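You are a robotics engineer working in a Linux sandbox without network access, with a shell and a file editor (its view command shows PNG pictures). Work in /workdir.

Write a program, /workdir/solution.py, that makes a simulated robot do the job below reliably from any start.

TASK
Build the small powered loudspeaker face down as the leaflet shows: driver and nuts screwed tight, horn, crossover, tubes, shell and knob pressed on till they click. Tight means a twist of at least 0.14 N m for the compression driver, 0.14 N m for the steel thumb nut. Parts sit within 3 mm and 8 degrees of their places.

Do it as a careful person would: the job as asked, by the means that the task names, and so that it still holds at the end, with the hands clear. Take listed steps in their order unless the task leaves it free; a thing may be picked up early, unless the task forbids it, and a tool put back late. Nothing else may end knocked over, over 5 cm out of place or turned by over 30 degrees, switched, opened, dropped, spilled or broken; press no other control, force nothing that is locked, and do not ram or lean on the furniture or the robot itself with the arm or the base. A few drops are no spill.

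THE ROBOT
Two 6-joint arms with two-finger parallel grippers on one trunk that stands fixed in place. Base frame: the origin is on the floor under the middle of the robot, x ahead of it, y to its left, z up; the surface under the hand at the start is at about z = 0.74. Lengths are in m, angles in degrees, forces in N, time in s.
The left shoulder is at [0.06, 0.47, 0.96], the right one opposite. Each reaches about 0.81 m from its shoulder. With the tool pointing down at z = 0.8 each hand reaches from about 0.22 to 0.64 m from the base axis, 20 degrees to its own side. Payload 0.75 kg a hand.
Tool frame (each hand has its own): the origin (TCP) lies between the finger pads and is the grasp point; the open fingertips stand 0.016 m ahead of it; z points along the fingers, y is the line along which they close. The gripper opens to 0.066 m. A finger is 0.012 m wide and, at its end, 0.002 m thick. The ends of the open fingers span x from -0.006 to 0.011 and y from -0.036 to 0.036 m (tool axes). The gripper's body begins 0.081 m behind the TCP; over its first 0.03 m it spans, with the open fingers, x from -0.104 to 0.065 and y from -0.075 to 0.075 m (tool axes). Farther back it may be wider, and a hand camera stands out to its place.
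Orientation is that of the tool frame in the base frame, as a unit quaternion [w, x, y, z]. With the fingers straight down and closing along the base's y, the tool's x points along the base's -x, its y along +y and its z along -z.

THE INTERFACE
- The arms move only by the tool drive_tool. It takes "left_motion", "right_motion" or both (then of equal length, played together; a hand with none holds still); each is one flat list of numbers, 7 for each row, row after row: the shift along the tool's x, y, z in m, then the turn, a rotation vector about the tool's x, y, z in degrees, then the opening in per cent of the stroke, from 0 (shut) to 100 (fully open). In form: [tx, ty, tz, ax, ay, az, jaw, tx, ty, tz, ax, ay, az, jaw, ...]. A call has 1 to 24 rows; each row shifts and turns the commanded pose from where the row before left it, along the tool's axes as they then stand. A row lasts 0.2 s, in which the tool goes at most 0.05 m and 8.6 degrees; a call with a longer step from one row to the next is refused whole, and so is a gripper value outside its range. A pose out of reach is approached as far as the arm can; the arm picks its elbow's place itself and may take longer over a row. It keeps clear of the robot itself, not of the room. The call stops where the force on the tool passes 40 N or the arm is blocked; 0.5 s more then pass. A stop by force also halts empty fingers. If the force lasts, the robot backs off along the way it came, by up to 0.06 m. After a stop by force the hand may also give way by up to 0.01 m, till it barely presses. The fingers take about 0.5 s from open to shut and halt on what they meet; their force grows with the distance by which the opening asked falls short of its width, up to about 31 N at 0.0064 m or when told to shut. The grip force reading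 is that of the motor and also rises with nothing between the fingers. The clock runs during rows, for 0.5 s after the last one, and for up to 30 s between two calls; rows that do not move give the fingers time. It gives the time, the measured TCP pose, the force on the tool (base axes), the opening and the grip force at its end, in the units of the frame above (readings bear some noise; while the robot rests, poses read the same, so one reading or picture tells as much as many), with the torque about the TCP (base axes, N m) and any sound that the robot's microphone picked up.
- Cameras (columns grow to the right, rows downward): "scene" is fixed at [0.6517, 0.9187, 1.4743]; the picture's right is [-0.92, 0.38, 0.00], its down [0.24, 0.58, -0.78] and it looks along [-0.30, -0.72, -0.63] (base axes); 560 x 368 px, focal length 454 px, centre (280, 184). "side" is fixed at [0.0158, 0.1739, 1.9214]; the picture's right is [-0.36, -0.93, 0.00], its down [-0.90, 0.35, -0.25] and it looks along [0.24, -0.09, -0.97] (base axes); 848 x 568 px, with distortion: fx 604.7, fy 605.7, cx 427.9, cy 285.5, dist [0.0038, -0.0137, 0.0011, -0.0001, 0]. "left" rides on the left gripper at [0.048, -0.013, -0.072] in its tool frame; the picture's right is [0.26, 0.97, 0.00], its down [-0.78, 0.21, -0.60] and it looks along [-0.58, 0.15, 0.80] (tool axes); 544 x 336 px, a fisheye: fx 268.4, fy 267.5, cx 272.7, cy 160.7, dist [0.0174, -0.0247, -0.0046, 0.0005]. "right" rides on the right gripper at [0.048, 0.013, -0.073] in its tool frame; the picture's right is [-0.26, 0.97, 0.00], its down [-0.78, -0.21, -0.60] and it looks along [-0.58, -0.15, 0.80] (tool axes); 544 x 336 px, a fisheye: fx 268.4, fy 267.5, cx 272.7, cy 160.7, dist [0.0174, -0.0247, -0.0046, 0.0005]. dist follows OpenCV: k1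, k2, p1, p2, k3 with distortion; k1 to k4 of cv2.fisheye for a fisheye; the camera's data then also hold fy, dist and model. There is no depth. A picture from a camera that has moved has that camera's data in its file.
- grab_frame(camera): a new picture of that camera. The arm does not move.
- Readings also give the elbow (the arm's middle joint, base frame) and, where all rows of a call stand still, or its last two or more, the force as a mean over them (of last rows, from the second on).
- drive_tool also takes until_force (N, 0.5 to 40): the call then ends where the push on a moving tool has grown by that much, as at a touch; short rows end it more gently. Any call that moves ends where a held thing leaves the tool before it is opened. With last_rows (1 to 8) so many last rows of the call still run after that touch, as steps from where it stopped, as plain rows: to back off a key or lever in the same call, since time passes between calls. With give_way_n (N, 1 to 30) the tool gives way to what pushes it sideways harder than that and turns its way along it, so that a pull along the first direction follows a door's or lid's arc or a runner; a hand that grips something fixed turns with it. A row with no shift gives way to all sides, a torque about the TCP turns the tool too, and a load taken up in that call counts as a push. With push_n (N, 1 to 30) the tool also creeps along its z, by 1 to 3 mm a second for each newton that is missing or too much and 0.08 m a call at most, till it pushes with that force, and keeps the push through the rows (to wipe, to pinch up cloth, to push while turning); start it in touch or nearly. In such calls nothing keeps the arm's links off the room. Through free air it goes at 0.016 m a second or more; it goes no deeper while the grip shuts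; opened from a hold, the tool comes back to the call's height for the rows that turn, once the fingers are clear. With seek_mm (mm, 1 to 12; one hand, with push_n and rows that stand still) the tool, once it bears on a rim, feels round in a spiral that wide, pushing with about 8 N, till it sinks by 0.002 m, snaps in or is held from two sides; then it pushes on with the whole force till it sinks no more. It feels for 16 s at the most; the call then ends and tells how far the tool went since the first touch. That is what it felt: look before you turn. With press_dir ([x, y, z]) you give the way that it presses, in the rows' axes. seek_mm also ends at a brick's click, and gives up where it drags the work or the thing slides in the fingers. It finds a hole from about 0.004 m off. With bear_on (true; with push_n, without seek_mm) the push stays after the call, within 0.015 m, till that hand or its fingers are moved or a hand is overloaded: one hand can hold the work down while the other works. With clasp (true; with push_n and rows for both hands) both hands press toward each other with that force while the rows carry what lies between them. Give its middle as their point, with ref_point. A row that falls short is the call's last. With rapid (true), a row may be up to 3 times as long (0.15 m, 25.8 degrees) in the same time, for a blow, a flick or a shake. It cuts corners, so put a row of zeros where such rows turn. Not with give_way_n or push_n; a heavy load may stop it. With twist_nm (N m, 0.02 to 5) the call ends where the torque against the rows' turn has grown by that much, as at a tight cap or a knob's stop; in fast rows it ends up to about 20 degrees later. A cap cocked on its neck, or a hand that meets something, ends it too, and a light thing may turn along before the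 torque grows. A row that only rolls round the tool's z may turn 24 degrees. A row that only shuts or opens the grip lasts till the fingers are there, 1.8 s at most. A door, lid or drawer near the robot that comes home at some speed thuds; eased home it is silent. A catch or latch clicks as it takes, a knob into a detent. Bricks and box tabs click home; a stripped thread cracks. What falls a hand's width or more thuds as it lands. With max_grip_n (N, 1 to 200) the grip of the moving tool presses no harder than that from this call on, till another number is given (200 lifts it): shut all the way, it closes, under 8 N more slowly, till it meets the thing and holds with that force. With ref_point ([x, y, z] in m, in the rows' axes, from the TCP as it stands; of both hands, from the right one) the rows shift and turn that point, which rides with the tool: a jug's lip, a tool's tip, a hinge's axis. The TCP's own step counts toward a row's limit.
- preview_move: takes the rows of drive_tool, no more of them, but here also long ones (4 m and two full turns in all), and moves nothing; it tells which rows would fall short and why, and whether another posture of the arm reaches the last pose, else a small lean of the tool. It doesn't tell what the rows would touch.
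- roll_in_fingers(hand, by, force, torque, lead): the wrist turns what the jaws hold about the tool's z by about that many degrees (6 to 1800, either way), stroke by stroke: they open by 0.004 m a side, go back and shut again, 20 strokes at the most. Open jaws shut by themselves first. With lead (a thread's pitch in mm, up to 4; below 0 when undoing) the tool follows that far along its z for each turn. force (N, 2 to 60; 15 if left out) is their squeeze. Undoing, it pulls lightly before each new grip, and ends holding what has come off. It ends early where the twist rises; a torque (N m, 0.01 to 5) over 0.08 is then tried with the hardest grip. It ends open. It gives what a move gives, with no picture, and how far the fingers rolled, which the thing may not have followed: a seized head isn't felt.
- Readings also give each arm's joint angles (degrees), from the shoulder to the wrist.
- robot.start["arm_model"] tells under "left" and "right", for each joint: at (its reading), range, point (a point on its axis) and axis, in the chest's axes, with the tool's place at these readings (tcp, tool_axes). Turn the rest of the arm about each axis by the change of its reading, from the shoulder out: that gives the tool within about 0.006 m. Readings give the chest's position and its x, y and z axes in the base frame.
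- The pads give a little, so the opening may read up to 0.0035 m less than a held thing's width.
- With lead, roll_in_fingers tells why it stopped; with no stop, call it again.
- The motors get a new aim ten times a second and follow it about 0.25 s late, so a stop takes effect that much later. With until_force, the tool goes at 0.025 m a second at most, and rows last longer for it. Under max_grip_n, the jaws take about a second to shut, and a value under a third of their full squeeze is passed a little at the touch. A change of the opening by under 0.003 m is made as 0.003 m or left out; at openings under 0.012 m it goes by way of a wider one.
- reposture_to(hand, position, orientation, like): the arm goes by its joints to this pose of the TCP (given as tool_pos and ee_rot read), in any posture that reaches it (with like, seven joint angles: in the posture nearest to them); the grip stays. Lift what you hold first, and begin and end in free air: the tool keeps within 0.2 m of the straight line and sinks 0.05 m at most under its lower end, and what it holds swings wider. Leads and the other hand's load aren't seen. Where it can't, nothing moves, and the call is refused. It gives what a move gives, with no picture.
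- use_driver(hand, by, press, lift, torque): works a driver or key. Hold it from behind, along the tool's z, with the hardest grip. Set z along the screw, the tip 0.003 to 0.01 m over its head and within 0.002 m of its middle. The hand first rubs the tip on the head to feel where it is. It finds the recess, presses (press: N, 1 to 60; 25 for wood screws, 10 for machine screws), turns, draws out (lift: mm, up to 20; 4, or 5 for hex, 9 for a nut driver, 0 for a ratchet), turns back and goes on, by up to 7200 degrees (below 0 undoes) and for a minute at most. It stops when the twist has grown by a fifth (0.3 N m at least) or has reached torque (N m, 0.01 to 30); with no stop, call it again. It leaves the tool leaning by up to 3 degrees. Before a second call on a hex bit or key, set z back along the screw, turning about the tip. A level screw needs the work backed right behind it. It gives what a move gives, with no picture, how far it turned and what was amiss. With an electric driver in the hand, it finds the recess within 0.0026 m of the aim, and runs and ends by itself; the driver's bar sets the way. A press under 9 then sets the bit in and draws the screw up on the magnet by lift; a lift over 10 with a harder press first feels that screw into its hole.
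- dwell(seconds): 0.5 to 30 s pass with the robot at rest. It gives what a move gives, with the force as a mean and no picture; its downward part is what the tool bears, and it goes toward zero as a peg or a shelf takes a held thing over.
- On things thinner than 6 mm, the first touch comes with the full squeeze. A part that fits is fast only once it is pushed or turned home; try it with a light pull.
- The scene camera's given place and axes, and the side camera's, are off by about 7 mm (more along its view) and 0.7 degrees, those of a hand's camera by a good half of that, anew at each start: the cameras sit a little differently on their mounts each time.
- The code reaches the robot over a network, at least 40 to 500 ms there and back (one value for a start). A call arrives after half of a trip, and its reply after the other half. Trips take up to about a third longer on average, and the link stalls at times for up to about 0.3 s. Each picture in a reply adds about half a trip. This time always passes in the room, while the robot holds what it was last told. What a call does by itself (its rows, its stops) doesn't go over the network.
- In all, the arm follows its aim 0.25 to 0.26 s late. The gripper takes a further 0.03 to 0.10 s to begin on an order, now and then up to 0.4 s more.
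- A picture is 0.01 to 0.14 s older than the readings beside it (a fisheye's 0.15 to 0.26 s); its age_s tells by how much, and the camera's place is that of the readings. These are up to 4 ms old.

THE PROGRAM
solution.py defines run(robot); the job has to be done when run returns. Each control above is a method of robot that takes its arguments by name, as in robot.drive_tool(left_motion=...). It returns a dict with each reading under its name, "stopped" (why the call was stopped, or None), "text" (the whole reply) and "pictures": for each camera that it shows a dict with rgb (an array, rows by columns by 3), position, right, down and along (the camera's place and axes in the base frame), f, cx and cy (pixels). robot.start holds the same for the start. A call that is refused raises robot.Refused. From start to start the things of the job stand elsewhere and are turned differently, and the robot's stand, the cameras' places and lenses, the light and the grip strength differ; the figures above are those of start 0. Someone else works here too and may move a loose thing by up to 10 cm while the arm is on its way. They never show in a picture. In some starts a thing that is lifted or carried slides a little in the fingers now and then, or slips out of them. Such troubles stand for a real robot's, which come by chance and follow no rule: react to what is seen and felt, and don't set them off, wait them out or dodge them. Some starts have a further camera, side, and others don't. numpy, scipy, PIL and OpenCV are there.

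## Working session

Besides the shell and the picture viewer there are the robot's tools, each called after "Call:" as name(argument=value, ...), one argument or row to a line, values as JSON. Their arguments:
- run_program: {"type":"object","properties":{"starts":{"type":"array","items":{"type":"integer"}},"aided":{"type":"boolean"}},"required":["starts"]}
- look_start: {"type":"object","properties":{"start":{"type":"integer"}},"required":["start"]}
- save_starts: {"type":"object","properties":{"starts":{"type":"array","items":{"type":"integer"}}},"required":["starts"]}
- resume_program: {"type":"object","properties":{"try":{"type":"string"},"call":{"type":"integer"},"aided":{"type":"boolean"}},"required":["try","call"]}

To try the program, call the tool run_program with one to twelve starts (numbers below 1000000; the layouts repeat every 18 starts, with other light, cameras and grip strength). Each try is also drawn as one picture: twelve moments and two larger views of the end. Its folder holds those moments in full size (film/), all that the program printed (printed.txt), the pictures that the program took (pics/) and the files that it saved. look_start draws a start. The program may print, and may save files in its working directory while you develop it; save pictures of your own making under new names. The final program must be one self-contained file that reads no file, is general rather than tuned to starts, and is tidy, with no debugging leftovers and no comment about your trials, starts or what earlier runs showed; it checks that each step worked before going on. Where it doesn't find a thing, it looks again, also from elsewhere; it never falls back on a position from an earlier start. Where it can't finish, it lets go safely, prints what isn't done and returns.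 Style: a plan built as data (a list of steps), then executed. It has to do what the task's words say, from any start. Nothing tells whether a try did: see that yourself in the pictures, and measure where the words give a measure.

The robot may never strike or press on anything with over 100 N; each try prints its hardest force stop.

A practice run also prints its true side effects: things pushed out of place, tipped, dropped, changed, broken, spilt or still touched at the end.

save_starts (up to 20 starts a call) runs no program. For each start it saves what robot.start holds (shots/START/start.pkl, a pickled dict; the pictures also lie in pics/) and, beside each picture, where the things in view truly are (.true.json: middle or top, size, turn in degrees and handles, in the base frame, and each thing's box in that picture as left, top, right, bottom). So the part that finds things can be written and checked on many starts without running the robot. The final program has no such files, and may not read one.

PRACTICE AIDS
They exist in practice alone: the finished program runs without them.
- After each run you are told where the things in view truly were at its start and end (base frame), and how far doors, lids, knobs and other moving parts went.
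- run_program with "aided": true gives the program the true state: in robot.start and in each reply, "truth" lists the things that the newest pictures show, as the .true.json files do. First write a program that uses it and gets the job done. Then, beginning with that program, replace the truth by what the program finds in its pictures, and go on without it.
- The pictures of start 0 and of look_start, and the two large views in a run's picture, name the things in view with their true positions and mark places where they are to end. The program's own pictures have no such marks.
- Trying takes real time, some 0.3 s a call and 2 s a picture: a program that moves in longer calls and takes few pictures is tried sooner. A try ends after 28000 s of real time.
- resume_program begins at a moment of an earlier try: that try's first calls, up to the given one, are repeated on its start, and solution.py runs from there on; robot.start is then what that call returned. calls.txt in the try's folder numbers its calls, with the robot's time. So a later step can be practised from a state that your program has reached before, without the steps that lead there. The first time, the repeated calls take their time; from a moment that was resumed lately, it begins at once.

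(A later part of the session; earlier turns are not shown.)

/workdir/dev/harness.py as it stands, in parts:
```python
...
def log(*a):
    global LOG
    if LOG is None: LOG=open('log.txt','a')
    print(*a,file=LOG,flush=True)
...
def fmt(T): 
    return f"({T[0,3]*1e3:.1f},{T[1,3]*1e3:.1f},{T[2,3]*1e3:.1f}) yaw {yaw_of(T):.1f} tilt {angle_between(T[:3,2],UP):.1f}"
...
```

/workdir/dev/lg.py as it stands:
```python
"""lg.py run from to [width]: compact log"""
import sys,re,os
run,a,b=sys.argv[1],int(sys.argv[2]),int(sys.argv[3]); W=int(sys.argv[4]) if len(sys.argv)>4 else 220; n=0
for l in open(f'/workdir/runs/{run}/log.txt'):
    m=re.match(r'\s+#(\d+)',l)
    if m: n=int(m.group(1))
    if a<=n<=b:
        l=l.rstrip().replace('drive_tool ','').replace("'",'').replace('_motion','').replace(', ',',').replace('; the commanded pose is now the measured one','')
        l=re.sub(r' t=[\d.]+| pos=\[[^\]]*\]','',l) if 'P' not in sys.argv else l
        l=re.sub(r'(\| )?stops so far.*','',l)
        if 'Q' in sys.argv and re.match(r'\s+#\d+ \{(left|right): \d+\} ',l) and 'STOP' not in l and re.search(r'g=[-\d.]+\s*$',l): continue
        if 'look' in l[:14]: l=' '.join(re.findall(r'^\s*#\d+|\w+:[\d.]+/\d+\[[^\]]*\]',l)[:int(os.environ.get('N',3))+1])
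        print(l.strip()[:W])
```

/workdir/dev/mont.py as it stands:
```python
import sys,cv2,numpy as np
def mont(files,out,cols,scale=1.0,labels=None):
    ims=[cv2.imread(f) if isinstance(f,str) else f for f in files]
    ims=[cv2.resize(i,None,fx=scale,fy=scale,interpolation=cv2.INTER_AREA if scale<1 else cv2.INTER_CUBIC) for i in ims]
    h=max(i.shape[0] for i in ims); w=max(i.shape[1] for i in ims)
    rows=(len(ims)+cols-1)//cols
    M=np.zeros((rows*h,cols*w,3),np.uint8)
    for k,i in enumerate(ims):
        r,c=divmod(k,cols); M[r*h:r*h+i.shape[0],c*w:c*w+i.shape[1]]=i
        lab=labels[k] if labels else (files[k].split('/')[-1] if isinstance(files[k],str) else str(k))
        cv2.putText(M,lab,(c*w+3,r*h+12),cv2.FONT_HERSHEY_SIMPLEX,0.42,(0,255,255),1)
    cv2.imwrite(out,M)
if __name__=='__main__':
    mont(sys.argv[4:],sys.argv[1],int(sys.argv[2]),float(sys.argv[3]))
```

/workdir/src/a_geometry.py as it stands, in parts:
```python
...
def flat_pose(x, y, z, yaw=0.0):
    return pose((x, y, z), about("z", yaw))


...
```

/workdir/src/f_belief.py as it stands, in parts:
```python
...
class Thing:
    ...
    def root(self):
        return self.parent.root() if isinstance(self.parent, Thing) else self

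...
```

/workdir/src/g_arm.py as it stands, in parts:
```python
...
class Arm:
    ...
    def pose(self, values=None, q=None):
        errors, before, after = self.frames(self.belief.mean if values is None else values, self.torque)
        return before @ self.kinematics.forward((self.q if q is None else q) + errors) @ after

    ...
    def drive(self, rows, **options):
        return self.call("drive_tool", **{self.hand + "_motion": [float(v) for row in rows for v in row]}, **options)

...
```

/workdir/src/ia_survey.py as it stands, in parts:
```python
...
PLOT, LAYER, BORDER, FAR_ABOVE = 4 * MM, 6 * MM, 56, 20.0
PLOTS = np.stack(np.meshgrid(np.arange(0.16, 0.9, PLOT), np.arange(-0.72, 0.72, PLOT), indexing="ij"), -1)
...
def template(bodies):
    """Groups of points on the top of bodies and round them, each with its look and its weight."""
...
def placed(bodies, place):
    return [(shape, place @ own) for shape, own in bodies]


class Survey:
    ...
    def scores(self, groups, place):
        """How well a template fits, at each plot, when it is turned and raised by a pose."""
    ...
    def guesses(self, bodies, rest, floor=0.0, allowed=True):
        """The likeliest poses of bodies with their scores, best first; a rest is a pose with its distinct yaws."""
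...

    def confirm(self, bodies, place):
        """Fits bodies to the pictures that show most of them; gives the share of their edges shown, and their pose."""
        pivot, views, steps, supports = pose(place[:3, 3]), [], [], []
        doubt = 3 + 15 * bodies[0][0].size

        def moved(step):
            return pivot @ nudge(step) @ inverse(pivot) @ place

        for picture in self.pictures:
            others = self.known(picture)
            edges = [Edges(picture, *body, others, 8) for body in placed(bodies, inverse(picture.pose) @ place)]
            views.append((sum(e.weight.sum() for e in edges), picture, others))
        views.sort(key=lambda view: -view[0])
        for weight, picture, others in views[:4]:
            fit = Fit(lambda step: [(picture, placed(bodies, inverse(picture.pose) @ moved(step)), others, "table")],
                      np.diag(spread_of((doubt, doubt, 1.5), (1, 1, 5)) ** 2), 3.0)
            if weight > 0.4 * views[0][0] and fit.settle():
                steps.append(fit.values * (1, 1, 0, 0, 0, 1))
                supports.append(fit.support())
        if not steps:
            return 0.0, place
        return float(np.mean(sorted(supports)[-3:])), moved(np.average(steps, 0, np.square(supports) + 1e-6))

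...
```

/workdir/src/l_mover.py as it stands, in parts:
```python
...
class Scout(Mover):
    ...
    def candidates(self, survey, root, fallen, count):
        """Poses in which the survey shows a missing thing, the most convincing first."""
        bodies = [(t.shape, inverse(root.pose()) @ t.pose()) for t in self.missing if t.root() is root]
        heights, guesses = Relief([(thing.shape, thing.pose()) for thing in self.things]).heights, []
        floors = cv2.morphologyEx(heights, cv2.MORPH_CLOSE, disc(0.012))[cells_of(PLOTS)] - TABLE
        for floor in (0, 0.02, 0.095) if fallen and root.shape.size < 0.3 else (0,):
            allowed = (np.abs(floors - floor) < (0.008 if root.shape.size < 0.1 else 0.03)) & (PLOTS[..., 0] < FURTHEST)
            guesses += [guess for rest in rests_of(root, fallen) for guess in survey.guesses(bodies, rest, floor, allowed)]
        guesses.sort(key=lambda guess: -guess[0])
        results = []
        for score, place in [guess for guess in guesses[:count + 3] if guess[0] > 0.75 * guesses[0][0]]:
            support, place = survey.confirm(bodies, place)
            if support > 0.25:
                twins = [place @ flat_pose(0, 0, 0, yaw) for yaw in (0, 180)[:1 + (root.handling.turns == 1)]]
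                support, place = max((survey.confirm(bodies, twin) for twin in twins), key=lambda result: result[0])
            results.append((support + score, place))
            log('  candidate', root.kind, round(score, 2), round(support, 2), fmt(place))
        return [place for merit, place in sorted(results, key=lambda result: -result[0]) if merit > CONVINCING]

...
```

View /workdir/view/a.png

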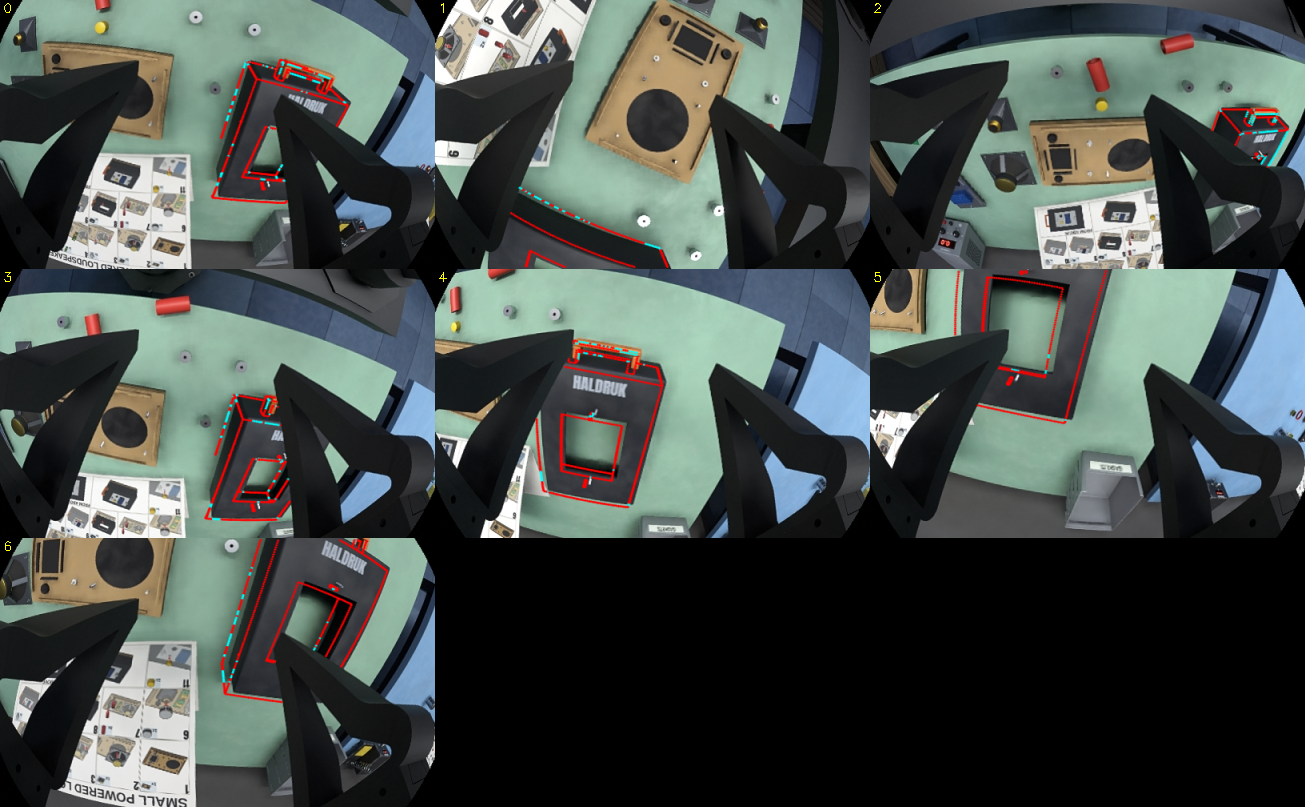

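```bash
cd /workdir/dev; python3 - <<'E'
p='/workdir/src/ia_survey.py'; s=open(p).read()
s=s.replace('''    def confirm(self, bodies, place):
        """Fits bodies to the pictures that show most of them; gives the share of their edges shown, and their pose."""
''','''    def score(self, bodies, place):
        i, j = np.maximum(np.rint((place[:2, 3] - PLOTS[0, 0]) / PLOT).astype(int), 1)
        groups = template(placed(bodies, pose((0, 0, place[2, 3] - TABLE), place[:3, :3])))
        return float(self.scores(groups, np.eye(4))[i - 1:i + 2, j - 1:j + 2].max(initial=0))

    def confirm(self, bodies, place):
        """Fits bodies to the pictures that show most of them; gives the share of their edges shown, and their pose."""
''')
open(p,'w').write(s)
p='/workdir/src/l_mover.py'; s=open(p).read()
old=s[s.index("            support, place = survey.confirm(bodies, place)\n"):s.index("        return [place for merit")]
new='''            support, place = survey.confirm(bodies, place)
            for yaw in (0, 180)[:1 + (root.handling.turns == 1)] if support > 0.25 else ():
                support, twin = survey.confirm(bodies, place @ flat_pose(0, 0, 0, yaw))
                results.append((support + survey.score(bodies, twin), twin))
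                log('  candidate', root.kind, round(results[-1][0] - support, 2), round(support, 2), fmt(twin))
'''
s=s.replace(old,new).replace("for score, place in [guess for guess in guesses[:count + 3]","for _, place in [guess for guess in guesses[:count + 3]")
open(p,'w').write(s)
E
time OMP_NUM_THREADS=1 python3 d3.py '019_start*' '017_start[0469]' '017_start1[01]' '018_start1[267]'; N=2 python3 lg.py 019_start18 408 470 170 Q | head -70
```

```text
019_start18 2 27s 297MB baf3/0 she6/-0 amp3/-0 woo3/-0 cro2/-0 hor2/-0 dri2 tub2 tub2 nut2 nut2 nut3 nut4 kno3  
019_start19 2 28s 293MB baf3/0 she3/0 amp2/0 woo6/0 cro4/1 hor4/0 dri3 tub4 tub3 nut4 nut4 nut4 nut3 kno4  
019_start20 2 25s 312MB baf7/1 she10/1 amp10/1 woo8/1 cro8/1 hor6/1 dri6 tub4 tub5 nut8 nut4 nut8 nut7 kno5  
019_start21 2 26s 310MB baf5/-0 she4/-0 amp7/0 woo6/-0 cro7/-1 hor6/-0 dri6 tub6 tub5 nut4 nut6 nut6 nut5 kno6  
017_start0 1 24s 358MB baf4/0 she5/-0 amp4/-0 woo5/-0 cro4/-0 hor4/-1 dri3 tub4 tub3 nut3 nut4 nut3 nut5 kno4  
017_start4 1 24s 364MB baf3/0 she6/1 amp1/-0 woo2/1 cro1/0 hor2/0 dri1 tub1 tub1 nut3 nut2 nut3 nut1 kno3  
017_start9 1 24s 404MB baf4/0 she5/-0 amp4/-0 woo4/0 cro5/0 hor4/-0 dri3 tub5 nut3 nut6 nut3 nut4 kno4 MISSING ['tube']
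017_start6 1 27s 409MB baf1/-0 she3/-1 amp2/0 woo2/0 cro2/0 hor2/-0 dri0 tub2 tub2 nut4 nut4 nut4 nut4 kno3  
017_start10 1 22s 448MB baf4/-0 she7/-0 amp1/-0 woo2/-0 cro1/-1 hor3/-1 dri3 tub4 tub2 nut4 nut5 nut4 nut4 kno5  
017_start11 1 22s 448MB baf1/0 she4/-0 amp2/-0 woo1/-0 cro2/0 hor1/-1 dri1 tub2 tub1 nut2 nut2 nut1 nut2 kno1  
018_start12 1 22s 448MB baf2/0 she3/0 amp3/-0 woo2/-0 cro3/0 hor3/0 dri4 tub2 tub3 nut2 nut1 nut2 nut2 kno2  
018_start16 1 23s 448MB baf1/-0 she4/-1 amp1/0 woo1/0 cro1/-0 hor0/0 dri1 tub0 tub1 nut1 nut1 nut1 nut0 kno0  
018_start17 1 22s 448MB baf5/0 she8/-0 amp3/0 woo4/1 cro3/1 hor3/1 dri2 tub2 tub2 nut4 nut3 nut3 nut4 kno2  
#408 baff:0.76/225[2,2,0,-0d] woof:0.89/199[2,2,-1,0d]
inspect 0.81 [-0.2 -0.1  0.9  0.   0.2  0. ]
CHECKPOINT 408 wrapped second woofer nut
fit second woofer nut
carry Leg(left nut tilt 8 from (234.0,340.7,740.1) yaw 0.0 tilt 0.0 to (407.5,93.7,764.0) yaw -43.0 tilt 0.0 cost 0.3 last=True)
#412 baff:0.55/357[2,2,-0,-0d] woof:0.79/85[2,2,-1,0d]
#414 baff:0.67/230[2,2,-0,-0d] woof:0.84/24[2,2,-1,0d]
#418 {left: 1,max_grip_n: 200} F=[0.8,0.2,-0.7] M=[-0.03,0.0,0.02] w=0.0199 g=33.1
#420 nut:0.84/55[1,3,1 tilt 1/0] baff:0.64/227[2,2,-0,0d]
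seat left second woofer nut (-18.0,50.0,24.0) yaw 30.0 tilt 0.0
#423 nut:0.73/55[2,3,-0 tilt 0/0] baff:0.73/642[2,2,-0,0d]
#425 nut:0.70/54[1,3,0 tilt 0/0] baff:0.75/681[2,2,-0,0d]
#427 nut:0.76/53[2,3,1 tilt 0/0] baff:0.77/563[2,2,0,0d]
aligned? [ 0.1  1.4 13.8  0.2  0.1  0.3]
#429 nut:0.72/54[2,2,0 tilt 0/0] baff:0.74/676[2,2,0,0d]
#431 nut:0.72/54[2,3,0 tilt 0/0] baff:0.75/619[2,2,0,0d]
aligned? [ 1.  -0.6 17.4 -0.1 -0.   0. ]
#434 nut:0.78/55[2,4,-0 tilt 0/0] baff:0.73/657[2,3,0,-0d]
entered? [-0.1 -0.   5.1  0.   0.1 -0.2]
let_go: held vs anchor [ 0.   0.  -0.1  0.  -0.   0.3]
#439 {left: 1,max_grip_n: 200} F=[1.9,-2.3,-0.2] M=[0.02,0.02,-0.02] w=0.0329 g=0.0
#441 baff:0.74/616[2,3,0,-0d] woof:0.77/163[2,2,-0,-0d]
inspect 0.72 [ 0.  -0.1  5.  -0.3 -0.   0. ]
screw second woofer nut
#444 baff:0.51/421[2,2,0,0d] woof:0.77/254[2,2,-0,0d]
#446 baff:0.70/518[2,2,0,0d] woof:0.75/300[2,2,-0,0d]
#450 {left: 1,max_grip_n: 17} F=[-2.0,2.3,2.5] M=[0.02,0.04,0.01] w=0.0189 g=16.0
#451 {left: 21,twist_nm: 0.1} F=[-2.3,2.4,3.4] M=[0.01,0.07,0.03] w=0.0189 g=15.7
rolled 329 329 0 [ 0.  -0.1  4.2 -0.3  0.1 -0. ]
#452 {left: 1,max_grip_n: 200} F=[-0.5,1.0,0.6] M=[0.05,0.02,0.05] w=0.0287 g=0.1
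#454 baff:0.70/548[2,2,0,-0d] woof:0.80/336[1,2,-0,-0d]
#457 {left: 1,max_grip_n: 17} F=[-1.0,0.3,3.5] M=[0.05,-0.01,0.04] w=0.0199 g=15.0
#458 {left: 21,twist_nm: 0.1} F=[-1.2,1.9,4.0] M=[-0.02,-0.01,0.04] w=0.0199 g=15.0
rolled 329 658 0 [ 0.   0.   3.7 -0.   0.1 -0. ]
#459 {left: 1,max_grip_n: 200} F=[-0.5,1.0,0.7] M=[0.05,0.03,0.01] w=0.029 g=0.1
#461 baff:0.70/536[2,2,0,-0d] woof:0.78/331[1,2,-0,-0d]
#465 {left: 1,max_grip_n: 17} F=[0.5,-0.3,1.7] M=[0.04,0.03,-0.03] w=0.0199 g=14.6
#466 {left: 21,twist_nm: 0.1} F=[0.2,0.0,0.2] M=[-0.03,-0.02,0.05] w=0.0199 g=15.0
rolled 329 987 0 [ 0.   0.   3.1  0.   0.1 -0. ]
#467 {left: 1,max_grip_n: 200} F=[0.6,0.1,-0.5] M=[-0.05,-0.01,-0.02] w=0.029 g=0.1
#469 baff:0.70/553[2,2,0,0d] woof:0.80/342[1,2,-0,0d]
real	2m48.640s
user	4m58.120s
sys	0m3.241s
```

```bash
cd /workdir/dev; grep -n -B14 "TROUBLE second" ../runs/019_start18/log.txt | cut -c1-230 | sed 's/drive_tool //; s/_motion//; s/; the commanded.*//' | grep -v "look" | head -40; grep -E "rolled" ../runs/019_start18/log.txt | awk '{printf "%s/%s/%s ",$2,$3,$4}'
```

```text
819-  #501 t=1044.6 {'left': 2} pos=[0.3986, 0.1011, 0.7808] F=[-3.2, 1.4, 2.7] M=[-0.07, 0.05, -0.06] w=0.029 g=0.2  
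820-  #502 t=1045.9 {'left': 3} pos=[0.4022, 0.0989, 0.7869] F=[-0.3, -0.3, -2.0] M=[0.0, 0.03, 0.07] w=0.0287 g=0.0  
821-  #503 t=1047.0 {'left': 2} pos=[0.4029, 0.0964, 0.7906] F=[2.7, -1.9, -1.4] M=[0.01, 0.03, 0.03] w=0.0287 g=0.2  
822-  #504 t=1048.2 {'left': 1, 'max_grip_n': 200} pos=[0.4031, 0.0965, 0.7907] F=[2.5, -2.2, 0.5] M=[0.08, -0.04, 0.1] w=0.0192 g=33.1  
823-  #505 t=1054.3 {'left': 24, 'twist_nm': 0.24} pos=[0.3993, 0.0934, 0.7913] F=[0.5, -1.6, -1.9] M=[-0.04, 0.02, 0.04] w=0.0 g=25.7 STOP stopped in row 21 (left hand): the held thing left the tool; the command
824-  rolled 39 2264 0 [0.1 0.1 0.6 0.2 0.3 0. ]
825-  #506 t=1055.4 {'left': 1, 'max_grip_n': 200} pos=[0.4004, 0.093, 0.791] F=[1.1, -0.8, -0.4] M=[0.01, 0.05, -0.03] w=0.029 g=0.0  
826-  #507 t=1057.0 {'left': 4} pos=[0.4001, 0.0935, 0.791] F=[0.7, -0.3, 0.3] M=[-0.04, -0.02, -0.04] w=0.029 g=0.1  
828-  #509 t=1059.7 {'left': 4} pos=[0.3991, 0.1137, 0.7807] F=[2.5, -2.5, -1.7] M=[0.02, 0.05, -0.05] w=0.029 g=0.1  
829-  #510 t=1061.0 {'left': 3} pos=[0.3991, 0.1114, 0.7891] F=[-0.4, -0.2, -1.4] M=[0.01, -0.02, -0.01] w=0.029 g=0.2  
830-  #511 t=1062.1 {'left': 2} pos=[0.4018, 0.1091, 0.7886] F=[2.7, -2.9, -2.3] M=[0.02, 0.03, -0.03] w=0.029 g=0.1  
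831-  #512 t=1063.2 {'left': 1, 'max_grip_n': 200} pos=[0.4024, 0.1089, 0.7897] F=[2.1, -2.4, -1.1] M=[0.02, -0.02, -0.07] w=0.0 g=26.1  
832:TROUBLE second woofer nut the fingers did not close on the nut
--
918-  #580 t=1199.2 {'left': 6} pos=[0.3921, 0.1237, 0.7868] F=[0.5, -0.2, 0.8] M=[0.01, 0.05, 0.02] w=0.029 g=0.1  
919-  #581 t=1200.2 {'left': 2} pos=[0.3932, 0.1235, 0.7864] F=[-2.5, 1.5, 0.9] M=[-0.05, -0.04, 0.03] w=0.029 g=0.2  
920-  #582 t=1201.3 {'left': 2} pos=[0.3942, 0.1226, 0.7888] F=[1.1, -1.1, -0.9] M=[0.01, -0.04, 0.01] w=0.029 g=0.0  
921-  #583 t=1202.8 {'left': 1, 'max_grip_n': 17} pos=[0.3954, 0.1212, 0.7912] F=[0.3, -1.9, -0.3] M=[0.06, 0.09, 0.03] w=0.0192 g=16.4  
922-  #584 t=1205.5 {'left': 21, 'twist_nm': 0.1} pos=[0.389, 0.1173, 0.7919] F=[-0.8, 0.8, 0.5] M=[0.0, 0.05, -0.02] w=0.0 g=26.3 STOP stopped in row 6 (left hand): the held thing left the tool
923-  rolled 83 83 0 [-0.3 -0.   0.  -0.4  0.8 -0. ]
924-  #585 t=1206.7 {'left': 1, 'max_grip_n': 200} pos=[0.3882, 0.1172, 0.7922] F=[-1.3, 0.8, 0.2] M=[-0.03, -0.03, 0.03] w=0.029 g=0.1  
925-  #586 t=1208.6 {'left': 6} pos=[0.3898, 0.1154, 0.7924] F=[1.0, -1.6, -0.8] M=[-0.05, -0.05, -0.04] w=0.029 g=0.3  
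927-  #588 t=1211.1 {'left': 4} pos=[0.3937, 0.136, 0.7859] F=[2.3, -4.3, 1.4] M=[0.08, -0.02, 0.02] w=0.029 g=0.1  
928-  #589 t=1212.2 {'left': 2} pos=[0.3967, 0.1421, 0.7862] F=[1.6, -0.4, -1.0] M=[0.01, 0.03, -0.06] w=0.029 g=0.0  
929-  #590 t=1213.3 {'left': 2} pos=[0.3959, 0.1395, 0.7862] F=[0.5, -0.8, -0.3] M=[0.06, 0.01, 0.01] w=0.029 g=0.0  
930-  #591 t=1215.3 {'left': 1, 'max_grip_n': 17} pos=[0.396, 0.138, 0.7875] F=[0.9, -0.8, -0.6] M=[-0.05, -0.01, -0.01] w=0.0 g=26.2  
931:TROUBLE second woofer nut the fingers did not close on the nut
329/329/0 329/657/0 329/987/0 329/1316/0 329/1645/0 329/1975/0 290/2264/1 47/2312/0 47/2358/0 1/2359/1 1/2361/2 1/2361/3 329/329/0 329/658/0 329/987/0 329/1316/0 329/1644/0 329/1974/0 251/2225/1 39/2264/0 83/83/0 24/24/1 23/47/2 32/79/0 22/102/1 36/138/0 23/160/1 31/191/0 20/212/1 21/233/2 21/254/3 318/318/0 319/637/0 319/956/0 118/1074/1 15/1089/2 1/1090/3 
```

```bash
cd /workdir/dev; N=3 python3 lg.py 019_start18 488 512 210 P | cut -c1-210; python3 - <<'E'
import cv2,glob,sys
sys.path.insert(0,'/workdir/dev')
from mont import mont
fs=[f for f in sorted(glob.glob('/workdir/runs/019_start18/fit/*.jpg')) if 490<=int(f.split('/')[-1][:4])<=510]
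print(fs); mont([cv2.imread(f)[100:560,250:850] for f in fs],'/workdir/view/a.png',3,.8)
E
```

```text
#488 t=1017.5 {left: 1,max_grip_n: 17} pos=[0.4044,0.0953,0.7902] F=[2.1,-2.1,0.1] M=[0.06,-0.02,0.0] w=0.0196 g=14.7
#489 t=1023.7 {left: 21,twist_nm: 0.1} pos=[0.4038,0.0966,0.7901] F=[2.4,-2.6,-2.6] M=[0.04,-0.02,0.05] w=0.0185 g=15.8
rolled 329 1974 0 [0.1 0.1 1.1 0.1 0.2 0. ]
#490 t=1024.8 {left: 1,max_grip_n: 200} pos=[0.4043,0.0958,0.7919] F=[1.6,-2.6,-0.6] M=[0.02,0.04,0.01] w=0.0287 g=0.1
#491 t=1028.9 {left: 17} pos=[0.404,0.0958,0.7923] F=[0.6,-0.9,-0.5] M=[0.03,-0.05,-0.03] w=0.0287 g=0.1
#492 baff:0.70/568[2,3,0,-0d] woof:0.78/342[1,2,-0,-0d] nut:0.62/54[2,2,1]
#493 t=1030.6 {left: 2} pos=[0.4037,0.0964,0.788] F=[0.1,-0.4,0.7] M=[0.02,0.0,0.0] w=0.0287 g=0.0
#494 t=1031.8 {left: 2} pos=[0.4017,0.0967,0.7878] F=[1.9,-2.4,-1.4] M=[0.0,-0.01,0.03] w=0.0287 g=0.1
#495 t=1032.9 {left: 2} pos=[0.4022,0.0965,0.7905] F=[2.0,-2.6,-2.2] M=[0.02,0.01,0.01] w=0.0287 g=0.0
#496 t=1034.2 {left: 1,max_grip_n: 17} pos=[0.4024,0.097,0.7907] F=[1.4,-2.5,-0.8] M=[0.07,-0.06,0.01] w=0.0199 g=15.7
#497 t=1038.5 {left: 21,twist_nm: 0.1} pos=[0.4013,0.0986,0.7904] F=[1.2,0.2,1.0] M=[0.02,0.0,-0.17] w=0.0189 g=15.2 STOP stopped in row 17 (left hand): the torque grew by the amount asked
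rolled 251 2225 1 [0.1 0.1 0.6 0.1 0.3 0. ]
#498 t=1039.6 {left: 1,max_grip_n: 200} pos=[0.4015,0.0985,0.7904] F=[0.0,-0.4,0.6] M=[-0.03,0.04,-0.05] w=0.0287 g=0.2
#499 t=1042.9 {left: 13} pos=[0.4009,0.0983,0.7904] F=[-0.3,-0.1,-0.6] M=[-0.04,-0.01,-0.02] w=0.0287 g=0.1
#500 baff:0.70/540[2,2,0,-0d] woof:0.79/327[1,3,-0,-0d] nut:0.69/54[2,2,1]
#501 t=1044.6 {left: 2} pos=[0.3986,0.1011,0.7808] F=[-3.2,1.4,2.7] M=[-0.07,0.05,-0.06] w=0.029 g=0.2
#502 t=1045.9 {left: 3} pos=[0.4022,0.0989,0.7869] F=[-0.3,-0.3,-2.0] M=[0.0,0.03,0.07] w=0.0287 g=0.0
#503 t=1047.0 {left: 2} pos=[0.4029,0.0964,0.7906] F=[2.7,-1.9,-1.4] M=[0.01,0.03,0.03] w=0.0287 g=0.2
#504 t=1048.2 {left: 1,max_grip_n: 200} pos=[0.4031,0.0965,0.7907] F=[2.5,-2.2,0.5] M=[0.08,-0.04,0.1] w=0.0192 g=33.1
#505 t=1054.3 {left: 24,twist_nm: 0.24} pos=[0.3993,0.0934,0.7913] F=[0.5,-1.6,-1.9] M=[-0.04,0.02,0.04] w=0.0 g=25.7 STOP stopped in row 21 (left hand): the held thing left the tool
rolled 39 2264 0 [0.1 0.1 0.6 0.2 0.3 0. ]
#506 t=1055.4 {left: 1,max_grip_n: 200} pos=[0.4004,0.093,0.791] F=[1.1,-0.8,-0.4] M=[0.01,0.05,-0.03] w=0.029 g=0.0
#507 t=1057.0 {left: 4} pos=[0.4001,0.0935,0.791] F=[0.7,-0.3,0.3] M=[-0.04,-0.02,-0.04] w=0.029 g=0.1
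#508 baff:0.73/560[2,2,0,0d] woof:0.77/282[2,2,-0,0d] nut:0.79/41[2,2,1]
#509 t=1059.7 {left: 4} pos=[0.3991,0.1137,0.7807] F=[2.5,-2.5,-1.7] M=[0.02,0.05,-0.05] w=0.029 g=0.1
#510 t=1061.0 {left: 3} pos=[0.3991,0.1114,0.7891] F=[-0.4,-0.2,-1.4] M=[0.01,-0.02,-0.01] w=0.029 g=0.2
#511 t=1062.1 {left: 2} pos=[0.4018,0.1091,0.7886] F=[2.7,-2.9,-2.3] M=[0.02,0.03,-0.03] w=0.029 g=0.1
#512 t=1063.2 {left: 1,max_grip_n: 200} pos=[0.4024,0.1089,0.7897] F=[2.1,-2.4,-1.1] M=[0.02,-0.02,-0.07] w=0.0 g=26.1
TROUBLE second woofer nut the fingers did not close on the nut
release
['/workdir/runs/019_start18/fit/0492_left.jpg', '/workdir/runs/019_start18/fit/0500_left.jpg', '/workdir/runs/019_start18/fit/0508_left.jpg']
```

View /workdir/view/a.png

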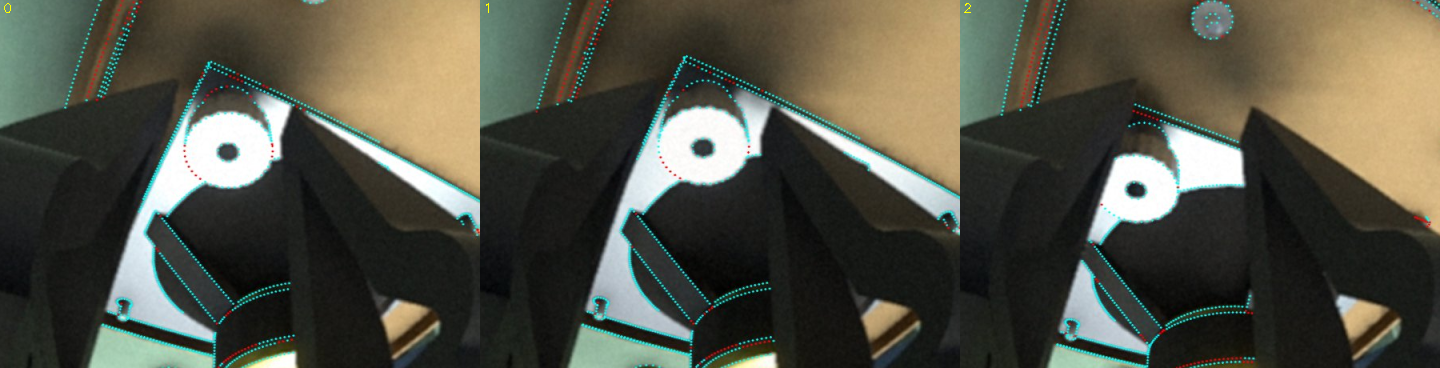

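```bash
cd /workdir; wc -l src/* dev/*.py; ls; free -m
```

```text
    88 src/a_geometry.py
   151 src/b_shapes.py
    82 src/c_parts.py
   245 src/d_vision.py
    93 src/e_kinematics.py
    83 src/f_belief.py
   191 src/g_arm.py
   114 src/h_eyes.py
    76 src/i_room.py
   162 src/ia_survey.py
   372 src/j_planner.py
    55 src/k_plan.py
   209 src/l_mover.py
   390 src/m_worker.py
    20 dev/d0.py
    23 dev/d1.py
     8 dev/d10.py
    15 dev/d11.py
    10 dev/d12.py
    26 dev/d2.py
    53 dev/d3.py
     8 dev/d4.py
    13 dev/d5.py
     9 dev/d6.py
    18 dev/d7.py
    10 dev/d8.py
    16 dev/d9.py
    13 dev/e1.py
    29 dev/e2.py
    12 dev/e3.py
    12 dev/e4.py
    20 dev/e5.py
    10 dev/e6.py
    17 dev/e7.py
   153 dev/harness.py
    18 dev/k1.py
    13 dev/lay.py
    13 dev/lg.py
    92 dev/lib.py
    15 dev/m1.py
    10 dev/m2.py
    35 dev/m3.py
    34 dev/m4.py
    34 dev/m5.py
    35 dev/m6.py
    11 dev/m7.py
    62 dev/models.py
    14 dev/mont.py
    13 dev/p1.py
     8 dev/p2.py
    16 dev/p3.py
    29 dev/p4.py
     8 dev/p5.py
     8 dev/p6.py
    16 dev/plot.py
    24 dev/r1.py
    34 dev/r2.py
    19 dev/refit.py
    28 dev/rp.py
     7 dev/s1.py
    13 dev/t1.py
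    70 dev/x1.py
    64 dev/xlib.py
    12 dev/zoom.py
  3561 total
dev
old
pics
runs
shots
solution.py
src
start0
view
               total        used        free      shared  buff/cache   available
Mem:            3984         348        3184          13         679        3636
Swap:              0           0           0
```

```bash
cd /workdir; cat src/g_arm.py
```

```text
# ---------------------------------------------------------------- arms

STROKE = 0.066
SOFTNESS = np.radians([0.17, 0.168, 0.168, 0.6, 0.6, 0.0])
FRICTION = np.radians([0.24, 0.09, 0.06, 0.12, 0.05, 0.2])
LOAD_FRICTION = np.radians([0.0, 0.088, 0.1, 0.1, 0.1, 0.0])
SLACK = np.radians([0.07, 0.07, 0.07, 0.15, 0.15, 0.25])
MOST_ROWS = 24


class Trouble(Exception):
    """A step did not go as it should."""


class Arm:
    """One arm: where it truly is by its readings and their estimated errors, and how to get it somewhere."""

    def __init__(self, robot, belief, hand):
        start = robot.start
        self.robot, self.belief, self.hand = robot, belief, hand
        self.kinematics = Kinematics(start["arm_model"][hand], np.array(start["chest position"]))
        self.mount = inverse(tool_of(start, hand)) @ Picture(start["pictures"][hand]).read
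        self.offsets = belief.add(np.radians([0.9, 0.9, 1.2, 2.5, 2.2, 3.2]))
        self.sag = belief.add(np.radians([0.03, 0.06]))
        self.stand = belief.add(spread_of(2.0, (0.25, 0.25, 0.01)))
        self.reach = belief.add(np.array([0.3, 0.3, 1.5]) * MM)
        self.slack = belief.add(SLACK)
        self.seat = belief.add(spread_of(3.0, 0.3))
        self.side = np.sign(self.kinematics.shoulder[1])
        self.held, self.load, self.width, self.jaw, self.pushing = None, 0.0, 0.0, 100.0, 0.0
        self.picture, self.clicks = None, 0
        self.q = self.kinematics.solve(tool_of(start, hand))
        self.way = np.zeros(6)
        self.note(start)

    def note(self, reply):
        q = self.kinematics.solve(tool_of(reply, self.hand))
        moved = np.degrees(np.abs(q - self.q)).max()
        keep = np.exp(-moved / 12) * (0.85 if moved > 0.15 else 1.0)
        self.belief.loosen(self.slack, SLACK * np.sqrt(1 - keep ** 2), keep)
        self.q, self.opening, self.reply = q, reply[self.hand + "_grip_width"], reply
        self.torque = self.kinematics.weight(q, self.load)

    def slots(self):
        return [*self.offsets, *self.sag, *self.stand, *self.reach, *self.slack]

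    def frames(self, values, torque):
        """Joint errors, and the errors before the shoulder and after the last joint."""
        errors = values[self.offsets] + values[self.slack]
        errors[1:3] += values[self.sag] * torque[1:3]
        shoulder = self.kinematics.shoulder
        return errors, pose(shoulder) @ nudge(values[self.stand]) @ pose(-shoulder), pose(values[self.reach])

    def pose(self, values=None, q=None):
        errors, before, after = self.frames(self.belief.mean if values is None else values, self.torque)
        return before @ self.kinematics.forward((self.q if q is None else q) + errors) @ after

    def camera_seat(self, values=None):
        step = (self.belief.mean if values is None else values)[self.seat]
        return pose(step[:3]) @ self.mount @ pose(rotation=turn(step[3:]))

    def camera(self, values=None):
        return self.pose(values) @ self.camera_seat(values)

    def joints_for(self, tool):
        """What the joints read when the tool is truly there."""
        torque = self.kinematics.weight(self.kinematics.solve(tool), self.load)
        errors, before, after = self.frames(self.belief.mean, torque)
        return self.kinematics.solve(inverse(before) @ tool @ inverse(after)) - errors

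    def lead(self, q, way):
        """How far the command is ahead of joints that move this way."""
        torque = self.kinematics.weight(q, self.load)
        return way * (FRICTION + LOAD_FRICTION * np.abs(torque)) - SOFTNESS * torque

    def call(self, control, **arguments):
        reply = getattr(self.robot, control)(**arguments)
        self.note(reply)
        self.clicks += any("heard" in line and "snap" in line for line in reply["text"].splitlines())
        return reply

    def hold(self, thing, load=0.0):
        self.held, self.load, self.width = thing, load, self.opening

    def has_lost(self):
        return self.held is not None and self.opening < 0.4 * self.width

    def drive(self, rows, **options):
        return self.call("drive_tool", **{self.hand + "_motion": [float(v) for row in rows for v in row]}, **options)

    def follow(self, path, rest=0, **options):
        """Leads the joint readings along a path, with the command ahead by the joints' sag and friction."""
        rows, way, last = [], np.zeros(6), self.q
        command = self.kinematics.forward(self.q + self.lead(self.q, self.way))
        for q in path:
            going = np.abs(q - last) > np.radians(0.06)
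            way, last = np.where(going, np.sign(q - last), way), np.where(going, q, last)
            before, command = command, self.kinematics.forward(q + self.lead(q, way))
            rows += split_step(inverse(before) @ command, self.jaw)
        rows += [[0] * 6 + [self.jaw]] * rest
        self.way = way
        for first in range(0, len(rows), MOST_ROWS):
            reply = self.drive(rows[first:first + MOST_ROWS], **options)
            if reply["stopped"]:
                break
        return reply

    def path_to(self, tool, start, stride, degrees=7.0):
        """Joint path on which the wrist goes straight and the tool turns about the vertical as far as it can."""
        kinematics, goal = self.kinematics, self.joints_for(tool)
        a, b = kinematics.forward(start), kinematics.forward(goal)
        change = b[:3, :3] @ a[:3, :3].T
        tilt = rotvec(about("z", -yaw_of(change)) @ change)
        wrists = [p[:3, 3] - kinematics.hand * p[:3, 2] for p in (a, b)]
        rolled = np.degrees(goal[0] - start[0] - goal[5] + start[5] - goal[3] * np.cos(goal[4])
                            + start[3] * np.cos(start[4]))
        yaw = rolled + wrap(yaw_of(change) - rolled)
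        count = int(np.ceil(1.25 * max(norm(b[:3, 3] - a[:3, 3]) / stride,
                                       np.hypot(yaw, np.degrees(norm(tilt))) / degrees, 0.1)))
        path = []
        for share in np.arange(1, count + 1) / count:
            share = 0.5 * share + 0.25 * (1 - np.cos(np.pi * share))
            rotation = about("z", share * yaw) @ turn(share * tilt) @ a[:3, :3]
            wrist = wrists[0] + share * (wrists[1] - wrists[0])
            q = kinematics.solve(pose(wrist + kinematics.hand * rotation[:, 2], rotation))
            expected = start[5] + share * (goal[5] - start[5])
            q[5] = expected + np.radians(wrap(np.degrees(q[5] - expected)))
            path.append(q)
        return path

    def move(self, *tools, stride=0.04, rest=0, **options):
        path = [self.q]
        for tool in tools:
            path += self.path_to(tool, path[-1], stride)
        return self.follow(path[1:], rest, **options)

    def miss(self, tool):
        """Distance and angle from the tool to a pose."""
        step = step_of(inverse(self.pose()) @ tool)
        return norm(step[:3]), float(np.degrees(norm(step[3:])))

    def settle(self, tool, within=0.8 * MM, tries=3):
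        for _ in range(tries):
            distance, angle = self.miss(tool)
            if distance < within and angle < 0.7:
                break
            self.move(tool, stride=0.01, rest=1)

    def aim_jaws(self, opening):
        self.jaw = float(np.clip(100 * opening / STROKE, 0, 100))

    def still(self, rows, **options):
        return self.drive([[0] * 6 + [self.jaw]] * rows, **options)

    def grip(self, opening, force=200):
        self.aim_jaws(opening)
        return self.still(1, max_grip_n=force)

    def roll(self, degrees, pace, rest=0, **options):
        """Turns the last joint alone, by pace degrees a row; gives the reply and how far it went."""
        count, before = min(int(abs(degrees) / pace) + 1, MOST_ROWS - rest), self.q[5]
        rows = [[0] * 5 + [np.clip(degrees / count, -pace, pace), self.jaw]] * count
        reply = self.drive(rows + [[0] * 6 + [self.jaw]] * rest, **options)
        return reply, float(np.degrees(self.q[5] - before))

    def bear_down(self, force):
        """Adds to the downward push by leading the command as far as the soft joints give to that force."""
        kinematics = self.kinematics
        give = SOFTNESS * (kinematics.weight(self.q, force / 9.81) - kinematics.weight(self.q))
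        step = step_of(inverse(kinematics.forward(self.q)) @ kinematics.forward(self.q + give))
        rows = [[*share * step[:3], *np.degrees(share * step[3:]), self.jaw] for share in (0.4, 0.35, 0.25, 0, 0)]
        reply = self.drive(rows)
        self.pushing = 0.0 if reply["stopped"] else self.pushing + force
        return reply

    def ease(self):
        if self.pushing:
            self.bear_down(-self.pushing)

    def press(self, force, rows=4, **options):
        """Creeps straight down till the tool pushes with this force."""
        here, lower = (self.kinematics.forward(self.joints_for(lifted(self.pose(), -depth))) for depth in (0, 0.01))
        down = unit((inverse(here) @ lower)[:3, 3])
        return self.still(rows, push_n=force, press_dir=down.tolist(), **options)


def split_step(step, jaw):
    """Rows short enough for the robot that make up a step of the tool."""
    spin = rotvec(step[:3, :3])
    count = int(max(norm(step[:3, 3]) / 0.049, np.degrees(norm(spin)) / 8.5)) + 1
    return [[*(turn(-spin * i / count) @ step[:3, 3] / count), *np.degrees(spin / count), jaw] for i in range(count)]
```

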